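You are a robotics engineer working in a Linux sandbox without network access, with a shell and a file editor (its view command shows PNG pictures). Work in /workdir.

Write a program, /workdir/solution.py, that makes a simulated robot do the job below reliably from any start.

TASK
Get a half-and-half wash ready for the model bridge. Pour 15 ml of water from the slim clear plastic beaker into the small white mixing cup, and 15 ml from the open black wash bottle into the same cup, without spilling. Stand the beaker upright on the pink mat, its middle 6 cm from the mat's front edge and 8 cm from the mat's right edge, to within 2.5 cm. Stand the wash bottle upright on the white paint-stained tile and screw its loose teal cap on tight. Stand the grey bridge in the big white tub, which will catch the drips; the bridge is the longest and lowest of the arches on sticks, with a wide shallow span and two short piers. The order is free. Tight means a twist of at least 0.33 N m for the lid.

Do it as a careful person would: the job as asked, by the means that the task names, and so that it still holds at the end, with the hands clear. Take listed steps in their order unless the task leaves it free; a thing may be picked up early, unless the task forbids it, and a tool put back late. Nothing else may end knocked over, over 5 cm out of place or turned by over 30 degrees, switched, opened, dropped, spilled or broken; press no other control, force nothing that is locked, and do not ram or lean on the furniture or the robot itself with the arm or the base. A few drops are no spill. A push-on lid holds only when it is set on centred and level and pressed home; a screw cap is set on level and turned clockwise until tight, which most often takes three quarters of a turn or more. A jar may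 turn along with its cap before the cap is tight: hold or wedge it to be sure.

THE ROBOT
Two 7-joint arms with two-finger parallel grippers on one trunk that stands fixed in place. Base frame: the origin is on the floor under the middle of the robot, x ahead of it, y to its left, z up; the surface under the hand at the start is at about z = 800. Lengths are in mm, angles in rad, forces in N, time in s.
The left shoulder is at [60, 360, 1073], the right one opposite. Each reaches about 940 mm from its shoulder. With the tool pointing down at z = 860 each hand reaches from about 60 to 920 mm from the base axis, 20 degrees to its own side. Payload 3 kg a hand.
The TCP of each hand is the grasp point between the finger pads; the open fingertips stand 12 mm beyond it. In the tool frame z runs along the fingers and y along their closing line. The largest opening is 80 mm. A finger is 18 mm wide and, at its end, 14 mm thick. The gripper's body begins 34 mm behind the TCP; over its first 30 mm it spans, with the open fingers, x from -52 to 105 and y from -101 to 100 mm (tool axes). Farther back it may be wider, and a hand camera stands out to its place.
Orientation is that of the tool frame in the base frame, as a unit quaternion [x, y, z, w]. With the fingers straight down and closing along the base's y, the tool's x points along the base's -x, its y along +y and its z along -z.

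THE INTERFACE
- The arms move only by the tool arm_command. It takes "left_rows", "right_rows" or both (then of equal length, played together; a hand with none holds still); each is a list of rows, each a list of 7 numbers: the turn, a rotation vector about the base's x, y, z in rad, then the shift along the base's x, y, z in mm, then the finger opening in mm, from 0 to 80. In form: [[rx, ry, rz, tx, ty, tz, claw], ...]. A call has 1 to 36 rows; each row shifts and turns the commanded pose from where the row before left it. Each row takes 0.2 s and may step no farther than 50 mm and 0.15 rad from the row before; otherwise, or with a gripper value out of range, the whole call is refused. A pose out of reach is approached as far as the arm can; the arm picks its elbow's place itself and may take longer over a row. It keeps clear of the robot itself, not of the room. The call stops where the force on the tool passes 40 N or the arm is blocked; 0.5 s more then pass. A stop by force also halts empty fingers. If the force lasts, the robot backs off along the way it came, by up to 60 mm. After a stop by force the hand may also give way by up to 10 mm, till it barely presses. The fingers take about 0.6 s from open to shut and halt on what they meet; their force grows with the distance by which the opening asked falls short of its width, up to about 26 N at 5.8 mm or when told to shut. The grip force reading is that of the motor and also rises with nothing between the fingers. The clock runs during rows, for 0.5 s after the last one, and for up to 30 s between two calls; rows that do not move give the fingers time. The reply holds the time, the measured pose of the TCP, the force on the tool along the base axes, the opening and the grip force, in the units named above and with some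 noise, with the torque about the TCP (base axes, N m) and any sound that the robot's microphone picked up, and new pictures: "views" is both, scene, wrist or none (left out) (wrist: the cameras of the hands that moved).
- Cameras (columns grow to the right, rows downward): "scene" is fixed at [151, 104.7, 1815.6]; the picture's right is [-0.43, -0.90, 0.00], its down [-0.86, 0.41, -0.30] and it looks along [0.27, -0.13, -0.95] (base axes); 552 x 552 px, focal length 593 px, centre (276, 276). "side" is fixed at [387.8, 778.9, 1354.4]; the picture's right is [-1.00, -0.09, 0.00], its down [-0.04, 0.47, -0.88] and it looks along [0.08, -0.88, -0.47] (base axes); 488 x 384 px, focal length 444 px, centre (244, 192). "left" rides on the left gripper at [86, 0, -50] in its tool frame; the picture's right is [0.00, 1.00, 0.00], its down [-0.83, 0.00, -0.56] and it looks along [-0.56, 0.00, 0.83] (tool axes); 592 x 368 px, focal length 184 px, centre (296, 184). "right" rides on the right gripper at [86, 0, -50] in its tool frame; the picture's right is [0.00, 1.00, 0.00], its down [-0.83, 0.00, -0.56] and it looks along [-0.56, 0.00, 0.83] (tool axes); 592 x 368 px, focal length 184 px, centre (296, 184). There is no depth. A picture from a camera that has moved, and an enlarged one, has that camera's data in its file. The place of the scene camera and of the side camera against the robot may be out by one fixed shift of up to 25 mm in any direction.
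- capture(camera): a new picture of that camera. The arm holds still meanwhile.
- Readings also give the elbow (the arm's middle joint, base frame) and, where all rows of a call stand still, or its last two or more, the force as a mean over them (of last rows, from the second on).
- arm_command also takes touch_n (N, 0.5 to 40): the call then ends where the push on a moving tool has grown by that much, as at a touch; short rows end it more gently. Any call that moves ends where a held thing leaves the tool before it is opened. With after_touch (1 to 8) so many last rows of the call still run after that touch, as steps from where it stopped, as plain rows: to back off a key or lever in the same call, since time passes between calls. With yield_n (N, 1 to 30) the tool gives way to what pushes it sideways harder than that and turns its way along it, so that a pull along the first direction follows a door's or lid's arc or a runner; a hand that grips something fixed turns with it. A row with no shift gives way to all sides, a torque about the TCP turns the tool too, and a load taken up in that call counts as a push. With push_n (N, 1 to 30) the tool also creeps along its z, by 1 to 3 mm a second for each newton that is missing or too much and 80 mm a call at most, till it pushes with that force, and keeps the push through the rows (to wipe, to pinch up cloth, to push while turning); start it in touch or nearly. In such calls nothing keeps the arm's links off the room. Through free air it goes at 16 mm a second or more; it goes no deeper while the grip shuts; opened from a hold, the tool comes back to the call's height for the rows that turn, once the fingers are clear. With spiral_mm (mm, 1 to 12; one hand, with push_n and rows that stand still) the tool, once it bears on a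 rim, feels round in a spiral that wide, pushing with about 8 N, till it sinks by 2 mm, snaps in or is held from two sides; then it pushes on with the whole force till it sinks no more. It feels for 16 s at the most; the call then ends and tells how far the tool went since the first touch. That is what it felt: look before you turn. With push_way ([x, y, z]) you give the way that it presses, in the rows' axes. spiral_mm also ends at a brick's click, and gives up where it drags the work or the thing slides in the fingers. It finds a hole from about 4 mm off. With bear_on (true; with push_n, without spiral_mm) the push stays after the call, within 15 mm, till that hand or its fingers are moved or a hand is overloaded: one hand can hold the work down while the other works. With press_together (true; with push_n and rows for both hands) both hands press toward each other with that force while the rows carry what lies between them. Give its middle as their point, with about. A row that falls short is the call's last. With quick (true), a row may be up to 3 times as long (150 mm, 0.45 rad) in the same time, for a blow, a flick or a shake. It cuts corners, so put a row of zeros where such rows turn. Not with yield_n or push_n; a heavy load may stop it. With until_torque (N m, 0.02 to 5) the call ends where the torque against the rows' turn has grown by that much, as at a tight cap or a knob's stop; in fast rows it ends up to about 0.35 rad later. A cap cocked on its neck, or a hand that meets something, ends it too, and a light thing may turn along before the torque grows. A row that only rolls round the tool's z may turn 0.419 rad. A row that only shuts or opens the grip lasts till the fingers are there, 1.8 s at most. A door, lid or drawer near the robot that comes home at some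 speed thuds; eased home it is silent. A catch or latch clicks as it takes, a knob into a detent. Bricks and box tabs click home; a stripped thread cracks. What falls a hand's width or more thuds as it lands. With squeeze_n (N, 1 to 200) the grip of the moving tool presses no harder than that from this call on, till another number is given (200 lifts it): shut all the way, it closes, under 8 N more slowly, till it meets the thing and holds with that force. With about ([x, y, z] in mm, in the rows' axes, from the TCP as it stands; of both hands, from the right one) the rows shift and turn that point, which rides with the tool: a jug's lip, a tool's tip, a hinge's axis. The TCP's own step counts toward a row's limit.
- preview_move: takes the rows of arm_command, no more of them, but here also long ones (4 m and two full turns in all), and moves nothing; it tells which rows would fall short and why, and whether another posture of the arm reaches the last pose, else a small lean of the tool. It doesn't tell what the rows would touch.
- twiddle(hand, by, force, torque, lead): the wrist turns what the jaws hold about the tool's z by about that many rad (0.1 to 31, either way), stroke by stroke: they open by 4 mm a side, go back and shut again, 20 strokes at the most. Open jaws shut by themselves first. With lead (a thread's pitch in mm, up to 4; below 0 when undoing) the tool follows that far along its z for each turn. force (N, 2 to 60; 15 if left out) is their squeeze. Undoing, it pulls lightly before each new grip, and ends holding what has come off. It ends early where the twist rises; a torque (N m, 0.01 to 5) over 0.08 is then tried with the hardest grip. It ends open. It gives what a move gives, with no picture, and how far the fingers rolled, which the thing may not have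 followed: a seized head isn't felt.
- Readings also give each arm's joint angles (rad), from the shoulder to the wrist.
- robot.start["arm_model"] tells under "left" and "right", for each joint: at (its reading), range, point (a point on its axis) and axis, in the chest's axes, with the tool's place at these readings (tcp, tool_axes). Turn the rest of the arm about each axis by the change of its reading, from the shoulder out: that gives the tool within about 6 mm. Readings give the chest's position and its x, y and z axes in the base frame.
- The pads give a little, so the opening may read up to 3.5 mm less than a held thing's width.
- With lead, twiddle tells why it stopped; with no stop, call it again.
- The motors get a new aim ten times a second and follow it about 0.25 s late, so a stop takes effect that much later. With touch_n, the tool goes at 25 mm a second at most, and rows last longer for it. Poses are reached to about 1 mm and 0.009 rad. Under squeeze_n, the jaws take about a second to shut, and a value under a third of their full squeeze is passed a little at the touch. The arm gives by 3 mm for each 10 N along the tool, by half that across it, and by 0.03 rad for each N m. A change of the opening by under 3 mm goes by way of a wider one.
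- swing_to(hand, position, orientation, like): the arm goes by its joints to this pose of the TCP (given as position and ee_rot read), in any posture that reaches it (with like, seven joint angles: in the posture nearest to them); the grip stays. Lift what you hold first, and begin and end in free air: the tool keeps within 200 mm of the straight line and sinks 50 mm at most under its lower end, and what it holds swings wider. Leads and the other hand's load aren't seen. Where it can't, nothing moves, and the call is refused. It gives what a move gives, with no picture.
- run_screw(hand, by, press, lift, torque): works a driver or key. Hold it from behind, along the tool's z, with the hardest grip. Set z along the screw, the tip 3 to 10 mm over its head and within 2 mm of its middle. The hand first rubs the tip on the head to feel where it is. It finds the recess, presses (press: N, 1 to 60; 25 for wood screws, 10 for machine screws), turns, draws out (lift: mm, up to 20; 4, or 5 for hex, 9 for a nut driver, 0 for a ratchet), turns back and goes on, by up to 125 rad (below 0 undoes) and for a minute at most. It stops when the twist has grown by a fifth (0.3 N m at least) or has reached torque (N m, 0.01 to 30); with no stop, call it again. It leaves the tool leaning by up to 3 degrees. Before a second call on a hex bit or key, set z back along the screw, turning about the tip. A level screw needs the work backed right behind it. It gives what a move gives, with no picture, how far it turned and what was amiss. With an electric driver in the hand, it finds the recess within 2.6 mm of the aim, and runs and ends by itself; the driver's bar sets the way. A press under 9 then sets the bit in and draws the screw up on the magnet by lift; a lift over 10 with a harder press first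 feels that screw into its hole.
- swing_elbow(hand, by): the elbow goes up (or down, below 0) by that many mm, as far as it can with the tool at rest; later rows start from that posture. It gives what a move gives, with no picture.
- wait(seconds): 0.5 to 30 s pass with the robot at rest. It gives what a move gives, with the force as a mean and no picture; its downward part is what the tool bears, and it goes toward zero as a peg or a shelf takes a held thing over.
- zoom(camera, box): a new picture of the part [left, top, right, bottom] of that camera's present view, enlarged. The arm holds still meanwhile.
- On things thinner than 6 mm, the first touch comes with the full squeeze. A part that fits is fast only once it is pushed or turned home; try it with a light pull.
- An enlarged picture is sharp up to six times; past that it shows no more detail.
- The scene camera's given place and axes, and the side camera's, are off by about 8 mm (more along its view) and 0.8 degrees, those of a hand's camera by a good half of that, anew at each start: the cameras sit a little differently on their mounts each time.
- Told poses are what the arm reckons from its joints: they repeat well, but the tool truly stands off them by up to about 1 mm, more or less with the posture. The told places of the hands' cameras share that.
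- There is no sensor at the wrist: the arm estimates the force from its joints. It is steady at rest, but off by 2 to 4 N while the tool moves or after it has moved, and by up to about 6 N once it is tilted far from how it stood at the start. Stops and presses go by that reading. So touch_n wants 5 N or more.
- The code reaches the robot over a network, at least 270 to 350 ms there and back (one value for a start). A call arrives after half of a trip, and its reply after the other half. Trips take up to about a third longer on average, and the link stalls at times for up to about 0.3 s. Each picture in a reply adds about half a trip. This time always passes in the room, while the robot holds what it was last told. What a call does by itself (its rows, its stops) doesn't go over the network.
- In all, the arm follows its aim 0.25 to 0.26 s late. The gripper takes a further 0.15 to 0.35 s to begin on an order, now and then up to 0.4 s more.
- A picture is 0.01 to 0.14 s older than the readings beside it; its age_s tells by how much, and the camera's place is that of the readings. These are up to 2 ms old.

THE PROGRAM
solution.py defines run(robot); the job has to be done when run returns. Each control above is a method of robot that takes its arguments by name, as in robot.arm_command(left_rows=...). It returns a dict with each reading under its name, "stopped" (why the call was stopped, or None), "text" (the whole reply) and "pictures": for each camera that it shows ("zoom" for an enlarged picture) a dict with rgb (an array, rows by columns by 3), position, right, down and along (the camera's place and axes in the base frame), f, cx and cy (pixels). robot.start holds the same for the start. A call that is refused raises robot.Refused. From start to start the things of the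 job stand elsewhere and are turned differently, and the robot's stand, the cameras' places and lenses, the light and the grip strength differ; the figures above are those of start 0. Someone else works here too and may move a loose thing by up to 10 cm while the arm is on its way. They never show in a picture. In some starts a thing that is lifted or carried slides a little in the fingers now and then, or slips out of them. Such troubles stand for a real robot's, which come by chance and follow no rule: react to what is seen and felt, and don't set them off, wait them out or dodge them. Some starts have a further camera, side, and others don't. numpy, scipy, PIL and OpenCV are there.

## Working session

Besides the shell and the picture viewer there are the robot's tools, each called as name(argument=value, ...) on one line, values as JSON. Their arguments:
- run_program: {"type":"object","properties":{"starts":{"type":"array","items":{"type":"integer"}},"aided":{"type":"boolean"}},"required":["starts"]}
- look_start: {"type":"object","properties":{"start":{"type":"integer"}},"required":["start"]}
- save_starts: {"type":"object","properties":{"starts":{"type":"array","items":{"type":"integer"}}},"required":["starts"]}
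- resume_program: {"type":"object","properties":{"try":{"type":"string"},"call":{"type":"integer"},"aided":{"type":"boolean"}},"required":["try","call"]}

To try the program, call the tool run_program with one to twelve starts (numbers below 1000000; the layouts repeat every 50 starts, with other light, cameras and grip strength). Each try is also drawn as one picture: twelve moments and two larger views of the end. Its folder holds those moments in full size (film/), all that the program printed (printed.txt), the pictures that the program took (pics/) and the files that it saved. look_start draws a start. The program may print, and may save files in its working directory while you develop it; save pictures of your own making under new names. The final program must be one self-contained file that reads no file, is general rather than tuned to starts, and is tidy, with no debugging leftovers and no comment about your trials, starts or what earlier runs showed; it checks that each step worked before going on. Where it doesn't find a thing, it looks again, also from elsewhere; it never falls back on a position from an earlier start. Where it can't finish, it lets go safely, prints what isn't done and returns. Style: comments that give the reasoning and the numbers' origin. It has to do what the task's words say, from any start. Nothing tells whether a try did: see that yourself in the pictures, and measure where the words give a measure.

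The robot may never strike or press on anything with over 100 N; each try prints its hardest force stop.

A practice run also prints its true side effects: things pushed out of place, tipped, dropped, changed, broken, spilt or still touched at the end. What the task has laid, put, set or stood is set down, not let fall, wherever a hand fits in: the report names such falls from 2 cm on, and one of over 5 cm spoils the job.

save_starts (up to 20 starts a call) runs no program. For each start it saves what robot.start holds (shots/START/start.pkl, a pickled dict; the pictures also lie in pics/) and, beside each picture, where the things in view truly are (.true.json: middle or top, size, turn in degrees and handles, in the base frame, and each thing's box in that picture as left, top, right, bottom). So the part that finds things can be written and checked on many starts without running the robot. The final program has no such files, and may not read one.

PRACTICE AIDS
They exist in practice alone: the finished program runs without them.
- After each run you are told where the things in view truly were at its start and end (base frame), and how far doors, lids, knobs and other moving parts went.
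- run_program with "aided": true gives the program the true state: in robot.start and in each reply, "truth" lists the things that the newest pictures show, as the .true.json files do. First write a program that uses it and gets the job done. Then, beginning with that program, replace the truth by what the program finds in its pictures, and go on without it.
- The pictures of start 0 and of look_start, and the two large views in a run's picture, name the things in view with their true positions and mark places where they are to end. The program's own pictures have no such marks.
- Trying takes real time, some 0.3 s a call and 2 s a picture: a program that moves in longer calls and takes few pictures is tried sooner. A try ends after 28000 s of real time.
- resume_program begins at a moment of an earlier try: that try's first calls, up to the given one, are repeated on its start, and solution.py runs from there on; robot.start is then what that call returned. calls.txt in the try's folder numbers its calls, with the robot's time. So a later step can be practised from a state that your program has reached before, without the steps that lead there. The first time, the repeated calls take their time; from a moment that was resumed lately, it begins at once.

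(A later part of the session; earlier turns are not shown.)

```bash
cd /workdir/dev; cat src/g_job.py
```

```text
# ---------------------------------------------------------------------------------- the job

STROKE = 135            # degrees that the hand turns the cap before it grips anew
TIGHT = 0.33            # N m, as asked
CAP_BORE = 14.7         # the cap's inner radius
CAP_WIDTH = 32.7        # what the fingers read across its 34 mm, as the pads give a little
LEAN = 57               # degrees from the table: the flattest that keeps the fingers above the tub's rim


class Job(Bench):
    """The steps of the job. Each can be run again, and then does what is still missing."""

    def __init__(self, robot):
        super().__init__(robot)
        self.capped = Grip(self.closed, 93.5 * UP, 0, CAP_WIDTH, hover=(110, 70), near=(45, 40))
        self.tight = False

    def make_room(self, thing):
        """Move a hemmed-in thing to a bare spot, with any grip that reaches it."""
        spots = self.free_spots(thing)
        grips = [self.cap_grip(p) if thing is self.cap else self.vessel_grip(thing, p) for p in (25, 40, 55, 0)]
        hand = self.take(thing, ((hand, grip, [self.taking(grip), self.setting(grip, spots)])
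                                 for grip in grips for hand in self.nearest_hands(thing)))
        self.set_down(hand, self.setting(hand.grip, self.free_spots(thing)))
        self.park(hand)

    def fetch(self, thing, ways):
        try:
            return self.take(thing, ways())
        except HemmedIn:
            self.make_room(thing)
            return self.take(thing, ways())

    # ------------------------------------------------------------------ pouring

    @staticmethod
    def vessel_grip(vessel, pitch):
        """The axis runs through the pads' middle, 4 mm beyond the TCP, and the rim clears the gripper's body."""
        a = np.radians(pitch)
        height = max(53, vessel.height - (35 - vessel.mouth * np.sin(a)) / np.cos(a))
        return Grip(vessel, height * UP - 4 * aim(0, pitch)[:, 2], pitch, 2 * vessel.radius - 1.5,
                    hover=(90, 70), near=(35, 45))

    def vessel_ways(self, vessel, spots, pour):
        """From the side with the camera on top: tilting then brings the camera over the cup."""
        for places in spots:
            for pitch in (62, 71, 52, 42):
                grip = self.vessel_grip(vessel, pitch)
                for hand in self.nearest_hands(vessel, self.cup):
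                    yield hand, grip, [self.taking(grip), *[self.pouring(grip)] * pour, self.setting(grip, places)]

    def tilted(self, grip, heading, tilt):
        """The hand's pose with the vessel tilted so over the cup."""
        vessel = grip.thing
        short, height = vessel.lip(np.asarray(tilt, float)[..., None])
        lip = self.cup.place + height * UP - short * unit(heading)
        return grip.poses(lip, heading, tilt, (vessel.mouth, 0, vessel.height))

    def pouring(self, grip):
        vessel = grip.thing
        ready = self.tilted(grip, AROUND, vessel.ready)
        dip = self.tilted(grip, AROUND, vessel.tilt_for(MEASURE + 2 - vessel.poured))
        upright = grip.stop("upright", self.cup.place + CARRY * UP - 55 * unit(AROUND), AROUND)
        close = upright._replace(near=(vessel, self.cup))
        return [upright, upright._replace(name="over", poses=raised(ready, 85)),
                *[close._replace(name=name, poses=pose) for name, pose in
                  (("ready", ready), ("dip", dip), ("ready", ready), ("over", raised(ready, 85)))], upright]

    def pour(self, hand, afterward):
        """Pour in short dips, reading the cup's level after each, until the measure is in."""
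        grip, vessel = hand.grip, hand.held()
        for _ in range(4):
            route = self.plan(hand, [self.pouring(grip), afterward])
            heading = route["ready"][3]
            hand.go(route["upright"], route["over"], pace=30)
            if not self.look(hand, self.cup):
                self.check_mouth(hand)
                hand.go(self.tilted(grip, heading, vessel.ready), pace=20)
                if not self.look(hand, self.cup):
                    break
            hand.go(route["over"], route["upright"], pace=30)
        else:
            raise Trouble("the cup does not stay where it is")
        before = self.bottle.poured + self.beaker.poured - vessel.poured
        if vessel.poured:
            vessel.onset -= 3               # what was learnt in an earlier grip may not hold for this one
        # What is in the cup can't be taken out: the first dip feels out how the vessel sits, and top-ups aim short.
        for share in (0.4, 1, *[0.7] * 7):
            self.check_mouth(hand)
            wanted = share * (MEASURE - vessel.poured)
            tilt = vessel.tilt_for(wanted)
            rise = np.linspace(vessel.ready, tilt, 8)
            path = self.tilted(grip, heading, np.r_[rise, np.full(10, tilt), rise[-2::-1], np.full(5, vessel.ready)])
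            if hand.play(path):
                hand.go(raised(path[-1], 10))
                raise Trouble(f"the {vessel.name} met something while it was tilted")
            hand.picture()
            level = read_level(hand.close_up(self.cup.place + CUP_HEIGHT * UP, 32), self.cup)
            # Where no surface shows, an empty cup has stayed empty; a filled one has got what was aimed at.
            guess = vessel.poured + wanted if before + vessel.poured else 0
            vessel.learn(tilt, guess if level is None else level - before)
            self.cup.blue, self.cup.dark = (0.2, 2), (-0.5, 5)      # it now shows black inside
            if level is None and self.look(hand, self.cup):
                raise Moved("the cup was moved between two dips")
            if vessel.done():
                break
        hand.go(route["over"], route["upright"], pace=30)
        if not vessel.done():
            raise Trouble(f"only {vessel.poured:.0f} ml came out of the {vessel.name}")
        print(f"The cup shows {vessel.poured:.1f} ml from the {vessel.name}.")

    def pour_wash(self):
        """The black wash goes in first: the cup's level then shows plainly, under the water too."""
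        if not self.bottle.done():
            self.need(self.bottle, self.cup)
            hand = self.fetch(self.bottle, lambda: self.vessel_ways(self.bottle, [self.free_spots(self.bottle)], True))
            self.pour(hand, self.setting(hand.grip, self.free_spots(self.bottle)))
            self.set_down(hand, self.setting(hand.grip, self.free_spots(self.bottle)))
            self.park(hand)

    def beaker_goal(self):
        return self.room.corner + [60, 80, MAT_THICKNESS]

    def pour_water(self):
        if not self.beaker.done():
            self.need(self.beaker, self.cup)
            goal = self.beaker_goal()[None]
            spots = [goal, self.free_spots(self.beaker)]
            hand = self.fetch(self.beaker, lambda: self.vessel_ways(self.beaker, spots, True))
            setting = self.setting(hand.grip, goal)
            self.pour(hand, setting)
            self.beaker.high = (24.7, 39)       # what shows of it is the water, which has sunk by 8 mm
            self.set_down(hand, setting)
            self.look(hand, self.beaker)
            self.park(hand)

    def stand_beaker(self):
        self.need(self.beaker)
        goal = self.beaker_goal()
        if norm(self.beaker.place - goal) > 15:
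            hand = self.fetch(self.beaker, lambda: self.vessel_ways(self.beaker, [goal[None]], False))
            self.set_down(hand, self.setting(hand.grip, goal[None]))
            if self.look(hand, self.beaker):
                raise Moved("the beaker is not where it was set down")
            self.park(hand)

    # ------------------------------------------------------------------ the cap

    def cap_grip(self, pitch):
        """The fingertips' lowest corners stay 2.5 mm above the table."""
        return Grip(self.cap, (fingertip_drop(pitch) + 2.5) * UP, pitch, CAP_WIDTH,
                    hover=(125, 60), near=(75, 0 if pitch else 55))

    def seating(self, grip):
        place, near = self.bottle.place, (self.bottle, self.cap)
        return [grip.stop("sight", place + 125 * UP - 70 * unit(AROUND), AROUND),
                grip.stop("tipped", place + 100 * UP, AROUND, 16, near=near),
                grip.stop("neck", place + 90 * UP, AROUND, near=near),
                grip.stop("turned", place + 80 * UP, AROUND - STROKE, near=near),
                self.capped.stop("hanging", place + CARRY * UP, AROUND - STROKE, near=near),
                self.capped.stop("back", place + CARRY * UP - 60 * unit(AROUND - STROKE), AROUND - STROKE, near=near)]

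    def tightening(self):
        """In front of the booth, midway between the arms, and high enough for a camera under the bottle."""
        place = np.array([min(self.room.corner[0] - 100, 430), 0, TABLE + 190])
        return [self.capped.stop("meet", place, AROUND[::2]), self.capped.stop("tight", place, AROUND[::2] - STROKE)]

    def onto_tile(self):
        group = self.setting(self.capped, (self.tile.place + self.tile.height * UP)[None])
        return [group[0]._replace(name="view", poses=raised(group[0].poses, 15, 60))] + group

    def cap_ways(self):
        grip = self.cap_grip(0)
        for hand in self.hands:
            yield hand, grip, [self.taking(grip, 125), self.seating(grip), self.tightening(), self.onto_tile()]

    def cap_sag(self, hand):
        """How far the cap has slid down in the fingers, from where its near lower and far upper edges show."""
        sags, ways = np.arange(-4, 12, 0.25), unit(np.r_[-40:41:10, 140:221:10])
        heights = (np.repeat([0, self.cap.height], len(ways) // 2) - sags[:, None])[..., None] * UP
        inside, outside = [hand.sample_load(heights + (self.cap.radius + d) * ways)[:3] for d in (-1.5, 1.5)]
        # The logarithm lets a faint step all along both edges outweigh a strong one in the background.
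        return sags[np.log(np.linalg.norm(inside - outside, axis=0) + 0.05).mean(1).argmax()]

    def seat(self, hand, heading):
        """Put the cap over the neck, which leaves it under 1 mm of play.

        It is hooked on as by hand: tipped, its low side goes down beyond the neck and is drawn back,
        so that the neck settles into its curve. Then it is levelled and sinks by 9 mm.
        """
        sag = self.cap_sag(hand)
        if sag > 2.6:                       # the hook works from 1 to 4.5 mm deep
            raise Moved("the cap has slid in the fingers")
        # A cap that sits ahead in the fingers looks just like one that sits low, so the sag counts by half.
        middle = self.bottle.place + (self.bottle.height + 0.5 * sag) * UP
        # (beyond the neck, above its rim, tilt) of the low side; the bottle rocks by 3 degrees at most.
        beyond, above, tilt = np.array([(5, 8, 16), (5, 2, 16), (5, -1, 16), (5, -3, 16), (5, -3, 16), (2.5, -3, 16),
                                        (0, -3, 16), (-2, -3, 16), (-4, -3, 16), (-5, -3, 16), (-5, -3, 16),
                                        (-5, -3, 12), (-5, -2.5, 9), (-5, -2, 6), (-5, -2, 3), (-5, -2, 0),
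                                        (-4, -2, 0), (-2, -3, 0), (0, -3, 0)]).T
        edge = middle + np.outer(CAP_BORE + beyond, unit(heading)) + np.outer(above, UP)
        path, rim = hand.grip.poses(edge, heading, tilt, (CAP_BORE, 0, 0)), hand.grip.poses(middle, heading)
        hand.go(raised(rim, 15), path[0], pace=25)
        if not hand.play(path[1:]):
            hand.lower(rim, 20)

    def start_thread(self, hand):
        """Set the cap on and give it one stroke, after which the bottle hangs by it."""
        grip = hand.grip
        for _ in range(4):
            route = self.plan(hand, [self.seating(grip), self.tightening()])
            hand.go(route["sight"])
            if not self.look(hand, self.bottle):
                break
        else:
            raise Trouble("the bottle does not stay where it is")
        self.seat(hand, route["neck"][3])
        place, hand.grip = self.bottle.place, self.capped
        self.note_cap(True, place)
        hand.turn(STROKE, 17, push_n=8)             # the push also keeps the bottle from turning along
        slide = (self.capped.place(hand.pose()) - place)[2]
        hand.go(raised(hand.pose(), 20), pace=8)
        hand.go(route["hanging"], route["back"], pace=20)
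        if self.bottle.search([hand.view()], place + grid(*[np.arange(-16, 17, 4)] * 2, 0).reshape(-1, 3))[2] > FOUND:
            self.note_cap(False, place)
            hand.grip = grip
            raise Moved("the cap did not take the thread")
        if abs(slide) > 4:
            raise Moved("the cap has slid in the fingers")

    def grip_anew(self, hand, pose, turns):
        """Let go of the cap, sight it after each of two turns from that pose, and grip it again on its axis.

        The bottle rolls a little in the other hand under the twist. From between the open fingers
        the cap's two sides tell only how far it lies to one side, so it takes two headings.
        """
        hand.open()
        aside, sides = np.arange(-38, 38.1, 0.5), np.repeat([-1, 1, 0, 1, -1], [6, 6, 57, 6, 6])
        lines = []
        for turn in turns:
            hand.turn(hand.heading - pose[3] + turn, 23)
            tcp, (_, across, along) = hand.read("position"), hand.axes().T
            points = tcp + aside[:, None, None] * across + np.outer(range(2, 13, 2), along)
            _, blue, pink, _ = hand.view().sample(points)
            middle = aside[np.correlate((blue - pink).mean(1), sides).argmax() + len(sides) // 2]
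            lines.append([*across[:2], across[:2] @ tcp[:2] + middle])
        axis = np.linalg.solve(np.array(lines)[:, :2], np.array(lines)[:, 2])
        hand.go(np.r_[axis, pose[2], hand.heading, 0])
        hand.shut(self.capped)

    def tighten(self, hand):
        """The other hand holds the bottle while the cap is turned in short steps until it is tight."""
        helper = self.other(hand)
        meet = self.plan(hand, [self.tightening(), self.onto_tile()])["meet"]
        hand.go(meet, pace=30)
        grip = Grip(self.closed, (3, 0, 20), -90, 43)       # so low that the upper fingers pass over its body
        at = grip.poses(self.capped.place(meet), helper.sign * np.arange(45.0, 150, 15))
        helper.open()
        _, _, route = self.swing([(helper, grip, [[Stop("beside", raised(at, 0, -130)), Stop("hold", at)]])])
        helper.go(route["hold"], pace=20)
        helper.shut(grip)
        zeros, twists = [hand.read("ft_torque")[2]], [-np.inf]
        for _ in range(24):
            # A side force means that the hand turns off the cap's axis, and would wring it out of the fingers.
            if hand.heading < meet[3] - STROKE + 15 or norm(hand.read("force")[:2]) > 10:
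                self.grip_anew(hand, meet, (90, 0))
                zeros.append(hand.read("ft_torque")[2])
            hand.turn(STROKE / 6, 6)
            helper.check_grip()
            twists.append(hand.read("ft_torque")[2])
            # Readings scatter by 0.08 N m, so it takes two, and a margin that shrinks as the zero gets known.
            twist = np.mean(sorted(twists)[-2:]) - np.mean(zeros)
            self.tight = twist > TIGHT + 0.16 / len(zeros)
            if self.tight:
                print(f"The cap is tight at {twist:.2f} N m.")
                break
        self.grip_anew(hand, meet, (STROKE - 90, STROKE))
        helper.open()
        helper.go(route["beside"])
        self.park(helper)

    def raise_bottle(self):
        """A capped bottle that has slipped out and fallen over is taken round its body and tipped upright."""
        self.closed.place, self.closed.seen = None, False
        spots, yaw = self.free_spots(self.fallen), np.array([self.fallen.yaw])
        upright = {Grip(self.fallen, (-38, 0, Fallen.AXIS + 4), pitch - 90, 43, hover=(110, 0), near=(65, 0)):
                   Grip(self.closed, (-4, 0, 48), pitch, 43) for pitch in (70, 62)}
        ways = ((hand, grip, [self.taking(grip, headings=yaw), self.setting(upright[grip], spots)])
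                for grip in upright for hand in self.nearest_hands(self.fallen))
        hand = self.take(self.fallen, ways)
        hand.grip = upright[hand.grip]
        self.note_cap(True, self.fallen.place)
        self.set_down(hand, self.setting(hand.grip, spots))
        self.park(hand)

    def on_tile(self):
        return norm((self.closed.place - self.tile.place)[:2]) < 25

    def close_bottle(self):
        if self.closed in self.loose:
            if self.fallen.seen:
                self.raise_bottle()
            self.need(self.closed, self.tile)
            if self.tight and self.on_tile():
                return
            groups = [self.taking(self.capped), *[self.tightening()] * (not self.tight), self.onto_tile()]
            hand = self.take(self.closed, ((hand, self.capped, groups) for hand in self.hands))
        else:
            self.need(self.cap, self.bottle, self.tile)
            hand = self.fetch(self.cap, self.cap_ways)
            self.start_thread(hand)
        if not self.tight:
            self.tighten(hand)
        for _ in range(4):
            hand.go(self.plan(hand, [self.onto_tile()])["view"], pace=30)
            if not self.look(hand, self.tile):
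                break
        self.set_down(hand, self.onto_tile()[1:])
        self.look(hand, self.closed)
        self.park(hand)
        if not (self.tight and self.on_tile()):
            raise Trouble("the bottle is not on the tile" if self.tight else "the cap did not come tight")

    # ------------------------------------------------------------------ the bridge

    def bridge_grip(self, x, y, pitch, width, turn):
        """The plate is thin, so the fingertips' lowest corners go to 1 mm above what it lies on."""
        return Grip(self.bridge, (x, y, fingertip_drop(pitch) + 1), pitch, width, turn, hover=(60, 60), near=(35, 12))

    def into_tub(self, grip):
        """A look past the bridge, then down with its far end.

        That goes close to one wall, where it can't slide, so that the bridge leans across the tub onto the rim.
        """
        headings, sides = np.tile(AROUND[::2], 2), np.repeat([[-125], [125]], len(AROUND[::2]), 0)
        beside = self.tub.place + 140 * UP - 50 * unit(headings) + sides * unit(headings + 90)
        foot, end = self.tub.place + 15 * unit(AROUND) + 2 * UP, (Bridge.END, 0, 0)
        stand = grip.stop("stand", foot, AROUND, LEAN, end, near=(self.tub,))
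        return [[grip.stop("beside", beside, headings)],
                [grip.stop("hang", foot + CARRY * UP, AROUND, LEAN, end), stand,
                 Stop("leave", raised(stand.poses, 50, -25), near=stand.near),
                 Stop("away", raised(stand.poses, 130, -35), near=stand.near)]]

    def standing_ways(self, places, yaws):
        """Across the pier's whole height, so that pitching the hand stands the bridge on its far end."""
        for pitch in (35, 20):
            grip = self.bridge_grip(3, 0, pitch, 53, 0)
            for hand in self.hands:
                yield hand, grip, [self.booth_mouth(), self.taking(grip, 80, places, yaws), *self.into_tub(grip)]

    def draw_bridge_out(self):
        """At the back of the booth there is room only for a grip across the pier's width."""
        spots, up, yaws = self.bridge_rests()
        _, later, route = self.choose(self.standing_ways(spots, yaws))
        rest = later.place(route["grip"])[None], up, route["grip"][3:4]
        grips = [self.bridge_grip(0, -14, pitch, 25, turn) for turn in (90, -90) for pitch in (35, 25, 45, 55)]
        yaw = np.array([self.bridge.yaw])
        ways = ((hand, grip, [self.booth_mouth(), self.taking(grip, up, headings=yaw), self.setting(grip, *rest)])
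                for grip in grips for hand in self.hands)
        hand = self.take(self.bridge, ways)
        self.set_down(hand, self.setting(hand.grip, *rest))
        self.look(hand, self.bridge)
        hand.go(self.plan(hand, [self.booth_mouth()])["mouth"])

    def find_bridge(self):
        """Look into the booth, then over the bench in front of it."""
        hand, corner = self.hands[0], self.room.corner
        places = self.places(corner[0] + np.array([-260, 380]), corner[1] + np.array([300, 1050]), self.bridge)
        for x, y, z, pitch in ((40, 690, 170, 60), (90, 660, 130, 45), (-150, 600, 230, 35), (-150, 800, 230, 35)):
            stop = Stop("peer", poses(corner + [x, y, z], np.array([0, 15, 30]), pitch))
            with contextlib.suppress(HemmedIn):
                self.swing([(hand, None, [[stop]])])
                hand.open()
                place, yaw, match = self.bridge.search([hand.view()], places)
                if match > 0.6:
                    self.bridge.place, self.bridge.yaw = place, yaw
                    return
        raise Trouble("the bridge is not in sight")

    def tub_mouth(self, hand):
        """The shares of the tub's mouth that show other than bench, and that show the bridge's violet grey."""
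        rings = np.arange(15, 46, 10)[:, None, None] * unit(np.arange(0, 360, 10))
        _, blue, pink, free = hand.view().sample(self.tub.place + self.tub.height * UP + rings)
        return [(free * part).sum() / max(free.sum(), 1) for part in (blue > 0.2, (blue > 0.3) & (pink > 0.15))]

    def stand_bridge(self):
        if self.bridge.stood:
            return
        self.need(self.tub)
        self.find_bridge()
        try:
            hand = self.take(self.bridge, self.standing_ways(self.bridge.place, np.array([self.bridge.yaw])))
        except HemmedIn:
            self.draw_bridge_out()
            hand = self.take(self.bridge, self.standing_ways(self.bridge.place, np.array([self.bridge.yaw])))
        for _ in range(5):
            hand.go(self.plan(hand, self.into_tub(hand.grip))["beside"], pace=30)
            if not self.look(hand, self.tub):
                route = self.plan(hand, self.into_tub(hand.grip)[1:])
                hand.go(route["hang"], pace=30)
                if self.tub_mouth(hand)[0] > 0.85:
                    break
        else:
            raise Trouble("the tub is not under the bridge")
        if hand.lower(route["stand"]) > 15:
            raise Trouble("the bridge does not reach the tub's floor")
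        hand.open()
        hand.go(route["leave"], route["away"], pace=20)
        self.bridge.place, self.bridge.stood = self.tub.place, self.tub_mouth(hand)[1] > 0.05
        if not self.bridge.stood:
            raise Trouble("the bridge did not stay in the tub")
        self.park(hand)


def attempt(job, step):
    """Try a step up to seven times, clearing up and looking afresh in between. Tells whether it worked."""
    lost = False
    for _ in range(7):
        try:
            if lost or not job.calibrated:
                job.survey()
            step()
            return True
        except (Trouble, job.robot.Refused) as trouble:
            print("Trouble:", trouble)
            lost = not isinstance(trouble, Moved)
            job.recover()
            if isinstance(trouble, Spoilt):
                break
    return False


def run(robot):
    job = Job(robot)
    undone = {job.pour_wash: "pour 15 ml from the wash bottle",
              job.pour_water: "pour 15 ml of water",
              job.stand_beaker: "stand the beaker on the mat",
              job.close_bottle: "cap the bottle and stand it on the tile",
              job.stand_bridge: "stand the bridge in the tub"}
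    try:
        for step in list(undone):
            # Without the wash in the cup, the water can't be measured.
            if (step != job.pour_water or job.bottle.done()) and attempt(job, step):
                del undone[step]
    except Exception as trouble:            # whatever it is, no hand may be left holding something
        print("Giving up:", repr(trouble))
        job.let_go()
    for name in undone.values():
        print("Not done:", name)
```

```bash
cd /workdir/dev; cat src/a_head.py; cat wrap.py; cat zl.py; ls ../runs/044_start240 ../runs/044_start240/pics | head -60
```

```text
"""Mix a half-and-half wash, put its vessels away and stand the model bridge in the tub.

The hand cameras first survey the bench and calibrate themselves on its grain. Each step then
plans the hand, its headings and the arm's posture against a model of the bench, looks again from
close by before it grips, pours or sets down, and checks what came of it.

Lengths are in mm, in the base frame. Headings, pitches and tilts are in degrees, joints in rad.
"""
import collections
import contextlib
import itertools

import cv2
import numpy as np
from scipy.ndimage import map_coordinates, maximum_filter1d
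from scipy.optimize import least_squares
from scipy.spatial.distance import cdist
from scipy.spatial.transform import Rotation

TABLE = 800.0
MAT_THICKNESS = 2.0
BOOTH_FLOOR = 7.0
CUP_RADIUS, CUP_HEIGHT = 24.0, 42.0
MEASURE = 15.0              # ml from each vessel
RATE = 2.23                 # ml that a degree of tilt brings above the lip; by chance the same for both vessels
DRAIN = 0.21                # per ml: how fully a dip of two seconds drains what stands above the lip
HANDS = ("left", "right")
UP = np.array([0.0, 0.0, 1.0])


class Trouble(Exception):
    """A step cannot go on as it was planned."""


class Moved(Trouble):
    """A thing has been found in a new place."""


class Spoilt(Trouble):
    """Trying again would not put it right."""


class HemmedIn(Trouble):
    """No hand has room for what is to be done with a thing."""


# ---------------------------------------------------------------------------------- geometry

def unit(heading):
    """The level direction with that heading."""
    a = np.radians(heading)
    return np.stack([np.cos(a), np.sin(a), np.zeros_like(a)], -1)


def aim(heading, pitch):
    """Tool axes with the camera's side toward heading and the fingers closing level.

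    At pitch 0 the fingers point down; as it grows they point along the heading, camera on top.
    """
    heading, pitch = np.broadcast_arrays(np.asarray(heading, float), np.radians(pitch))
    ahead, c, s = unit(heading), np.cos(pitch)[..., None], np.sin(pitch)[..., None]
    x, z = c * ahead + s * UP, s * ahead - c * UP
    return np.stack([x, np.cross(z, x), z], -1)


def at_height(point, z):
    return np.array([point[0], point[1], z], float)


def grid(xs, ys, z):
    x, y = np.meshgrid(xs, ys, indexing="ij")
    return np.stack([x, y, np.full(x.shape, float(z))], -1)


def norm(v):
    return np.linalg.norm(v, axis=-1)


def ramp(value, zero, one):
    """A soft threshold: 0 at zero, 1 at one."""
    return np.clip((value - zero) / (one - zero), 0, 1)




# ---- development wrapper
import pickle as _pk, time as _time, sys as _sys
np.set_printoptions(precision=1, suppress=True, linewidth=200)
_NAMES={'slop tub':'tub','palette tile':'tile','wash bottle':'bottle','mixing cup':'cup','water beaker':'beaker','lid':'cap','low model bridge arch':'bridge'}
_MID={'cup':(0,0,21),'fallen bottle':(-41,0,22),'bottle':(0,0,45),'capped bottle':(0,0,45),'beaker':(0,0,36),'cap':(0,0,8),'bridge':(37,-31,3)}
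class _Rec:
    def __init__(s, r):
        s._r=r; s.Refused=r.Refused; s.start=dict(r.start); s.n=0; s.truth={}; s.job=None; s.log=open('log.txt','w')
        if STATE: s.start['arm_model']=STATE['model']; s.n=STATE['n']
        s.upd(s.start)
    def upd(s,r):
        t=r.get('truth') or []
        if isinstance(t,dict): t=t.get('things',[])
        s.new={x['name']:x for x in t if not (x['name']=='mixing cup' and x['centre'][2]>822 and x['centre'][0]>640)}
        s.chg=[n for n,x in s.new.items() if n in _NAMES and (n not in s.truth or norm(np.array(x['centre'])-s.truth[n]['centre'])>1.5 or x.get('tilt')!=s.truth[n].get('tilt'))]
        s.truth.update(s.new)
    def __getattr__(s,name):
        f=getattr(s._r,name)
        def call(**kw):
            fr=_sys._getframe(1); st=[]
            while fr and fr.f_code.co_name not in('attempt','run'): st.append(fr.f_code.co_name); fr=fr.f_back
            r=f(**kw); s.n+=1; s.upd(r); J=s.job
            h=kw.get('hand') or kw.get('camera') or ('left' if 'left_rows' in kw else 'right'); H=J.hands[h=='right']
            o=[s.n,'/'.join([x for x in st[::-1] if x not in('play','command','view')][-3:]),h[0],r.get('time') or '']
            if h+'_position' in r and name not in('capture','zoom'):
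                o+=[r[h+'_position'],'q',np.round(r[h+'_joint angles'],2).tolist(),'F',r[h+'_force'],'T',r['left_ft_torque'][2],r['right_ft_torque'][2],'g',r[h+'_finger_gap'],r[h+'_grip_force'],(r['stopped'] or '').replace('the force on the tool changed by as much as was asked','touch').split('; the commanded')[0]]
                o+=[l for l in r['text'].split('\n') if 'sound' in l or 'hear' in l]
            for c,P in (r.get('pictures') or {}).items():
                _pk.dump(dict(P,truth=dict(s.truth),new=list(s.new),side=h,mount=H.mount,wood=H.wood,where=st[::-1],state={k:v for k,v in H.readings.items() if k not in('pictures','arm_model','truth')},
                    known={t.name:(t.place,t.yaw) for t in J.loose+[J.bridge]},corner=J.room and J.room.corner,grip=H.grip and (H.grip.thing.name,H.grip.point,H.grip.pitch,H.grip.turn,H.grip.load)),open('p%03d.pkl'%s.n,'wb'))
                for n,x in s.new.items():
                    if H.grip and _NAMES.get(n)==H.grip.thing.name.split()[-1]:
                        p=H.pose(); g=H.grip
                        o+=['HELD',aim(g.turn,g.pitch)@((x['centre']-p[:3])@H.axes()-g.in_tool(np.array(_MID[g.thing.name]))),'tilt %s/%.0f'%(x.get('tilt'),g.pitch-p[4])]
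                        if n in s.chg: s.chg.remove(n)
            o+=['%s%s%s/%s'%(_NAMES[n].upper(),np.int32(s.new[n]['centre']),s.new[n].get('yaw'),s.new[n].get('tilt')) for n in s.chg]
            print(*o,file=s.log,flush=True)
            return r
        return call
_init=Job.__init__
def _i(self,robot):
    robot.job=self; _init(self,robot)
    if STATE:
        for n,v in STATE['things'].items(): vars(getattr(self,n)).update({k:v[k] for k in('place','yaw','seen','poured','stood') if k in v})
        if self.bottle.poured: self.cup.blue,self.cup.dark=STATE['things']['cup']['blue'],STATE['things']['cup']['dark']
        every=self.loose+[self.closed,self.fallen,self.bridge]
        self.loose=[t for n in STATE['loose'] for t in every if t.name==n]; self.tight=STATE['tight']
        self.room=Room(STATE['corner'],every); self.calibrated=True; self.surveys=1
        for h,v in zip(self.hands,STATE['hands']): vars(h).update(v)
Job.__init__=_i
_search=Thing.search
def _s(self,views,places):
    p,y,m=_search(self,views,places); t=[x for n,x in _R.truth.items() if _NAMES.get(n)==self.name.split()[-1]]
    print('    search',self.name,len(views),len(places),p,'%.0f %.2f'%(y,m),'err',(p-t[0]['centre'])[:2] if t and p is not None else '',file=_R.log,flush=True); return p,y,m
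Thing.search=_s
_plan=Planner.plan
def _p(self,groups,swing=False):
    t=_time.process_time(); c,r=_plan(self,groups,swing)
    print('    plan',self.hand.side,[g[0].name for g in groups],'%.0f %.1fs'%(c,_time.process_time()-t),r and [r[g[0].name][3:].round().tolist() for g in groups],file=_R.log,flush=True); return c,r
Planner.plan=_p
def _save(job):
    _pk.dump(dict(n=_R.n,things={n:vars(getattr(job,n)) for n in [*_NAMES.values(),'closed']},loose=[t.name for t in job.loose],corner=job.room and job.room.corner,tight=job.tight,model=_R.start['arm_model'],
        hands=[dict(mount=h.mount,wood=h.wood,heading=h.heading,opening=h.opening) for h in job.hands]),open('state%03d.pkl'%_R.n,'wb'))
_survey=Job.survey
def survey(job):
    _survey(job); _save(job)
    if job.surveys==1: _side(job,[job.beaker],'0')
Job.survey=survey
def _side(job,things,tag):
    P=_R.start.get('pictures',{}).get('side')
    for t in things if P else ():
        if t.place is None: continue
        d=np.array([P[k] for k in('right','down','along')])@(t.place+t.height/2*UP-P['position'])
        u=np.array([P['cx'],P['cy']])+P['f']*d[:2]/d[2]
        try: Z=_R._r.zoom(camera='side',box=[int(u[0]-40),int(u[1]-40),int(u[0]+40),int(u[1]+40)])['pictures']['zoom']
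        except _R.Refused: continue
        _R.n+=1; _pk.dump(dict(Z,place=t.place),open('z_%s%s.pkl'%(t.name,tag),'wb'))
_attempt=attempt
def _a(job,step):
    if step.__name__ in SKIP: return True
    r=_attempt(job,step)
    if step.__name__=='pour_water': _side(job,[job.beaker],'1')
    _save(job); print('--',step.__name__,_R.n,job.hands[0].readings['time'],file=_R.log); return r
attempt=_a
_learn=Vessel.learn
def _l(self,tilt,poured): print('%s %.1f:%.1f'%(self.name[:2],tilt,poured),end=' | '); _learn(self,tilt,poured)
Vessel.learn=_l
_rl=read_level
def read_level(v,c):
    r=_rl(v,c)
    if r is None: print('NONE',end=' ')
    return r
SKIP=(); STATE=None
_run=run
def run(robot):
    global _R
    _R=_Rec(robot); _run(_R)
import pickle,sys,glob,cv2,re,os
from build import source
exec(source())
from mont import mont
from scipy.optimize import minimize
ims=[];tags=[]
def fit(f,z0):
    Z=pickle.load(open(f,'rb')); v=View(Z,np.zeros(6)); p=Z['place']; d=p-v.origin; h=np.degrees(np.arctan2(d[1],d[0])); side=unit(h-90)
    def edge(u,z,r,ang,w=0.5):
        n=unit(h+ang); c=p+np.asarray(u)[...,None,None]*side+np.asarray(z)[...,None,None]*UP; r=np.asarray(r)[...,None,None]
        a=v.sample(c+(r-w)*n)[:3]; b=v.sample(c+(r+w)*n)[:3]
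        return np.minimum(np.abs(a-b).sum(0),.3).mean(-1)
    def best(zs,rs,ang):
        U,Zz,R=[x.ravel() for x in np.meshgrid(np.arange(-22,22,1.),zs,rs)]; k=edge(U,Zz,R,ang,1.2).argmax(); x=np.array([U[k],Zz[k],R[k]])
        for s in (.3,.1):
            g=x+s*np.mgrid[-4:5,-4:5,-2:3].reshape(3,-1).T*[1,1,len(rs)>1]; x=g[edge(*g.T,ang).argmax()]
        return x
    top=best(np.arange(z0-22,z0+25,1.),[24.5,25],np.arange(0,360,6))
    bot=best(np.arange(top[1]-z0-5,top[1]-z0+10,1.),[22.8],np.arange(110,251,5))
    im=Z['rgb'][:,:,::-1].copy()
    for x in (top,bot):
        for q in v.pixel(p+x[0]*side+x[1]*UP+x[2]*unit(np.arange(0,360,15))): cv2.circle(im,tuple(np.int32(q)),2,(0,255,0),-1)
    ims.append(cv2.resize(im,(200,200))); tags.append(f.split('start')[1][:3])
    return top[1]-bot[1],top[2]
for d in sorted(glob.glob('../runs/'+sys.argv[1])):
    if not os.path.exists(d+'/z_beaker1.pkl') or not os.path.exists(d+'/z_beaker0.pkl'): continue
    a,b=fit(d+'/z_beaker0.pkl',50),fit(d+'/z_beaker1.pkl',41); t=open(d+'/printed.txt').read()
    print(d[-12:],'%.1f %.1f r %.1f %.1f -> %.1f ml'%(a[0],b[0],a[1],b[1],(a[0]-b[0])*np.pi*((a[1]+b[1])/2)**2/1000),re.findall(r'bo (\S+)',t)[-1:],re.findall(r'be (\S+)',t))
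mont(ims,8,'../v/p.png',1,tags)
../runs/044_start240:
calls.txt
film
film.png
pics
printed.txt
solution.py

../runs/044_start240/pics:
000_left.json
000_left.png
000_right.json
000_right.png
000_scene.json
000_scene.png
000_side.json
000_side.png
002_left.json
002_left.png
005_right.json
005_right.png
008_left.json
008_left.png
011_left.json
011_left.png
014_left.json
014_left.png
016_left.json
016_left.png
021_right.json
021_right.png
024_right.json
024_right.png
027_right.json
027_right.png
029_right.json
029_right.png
036_right.json
036_right.png
039_right.json
039_right.png
044_right.json
044_right.png
049_right.json
049_right.png
052_right.json
052_right.png
055_right.json
055_right.png
056_zoom.json
056_zoom.png
059_right.json
059_right.png
060_zoom.json
060_zoom.png
075_right.json
075_right.png
077_right.json
077_right.png
082_right.json
```

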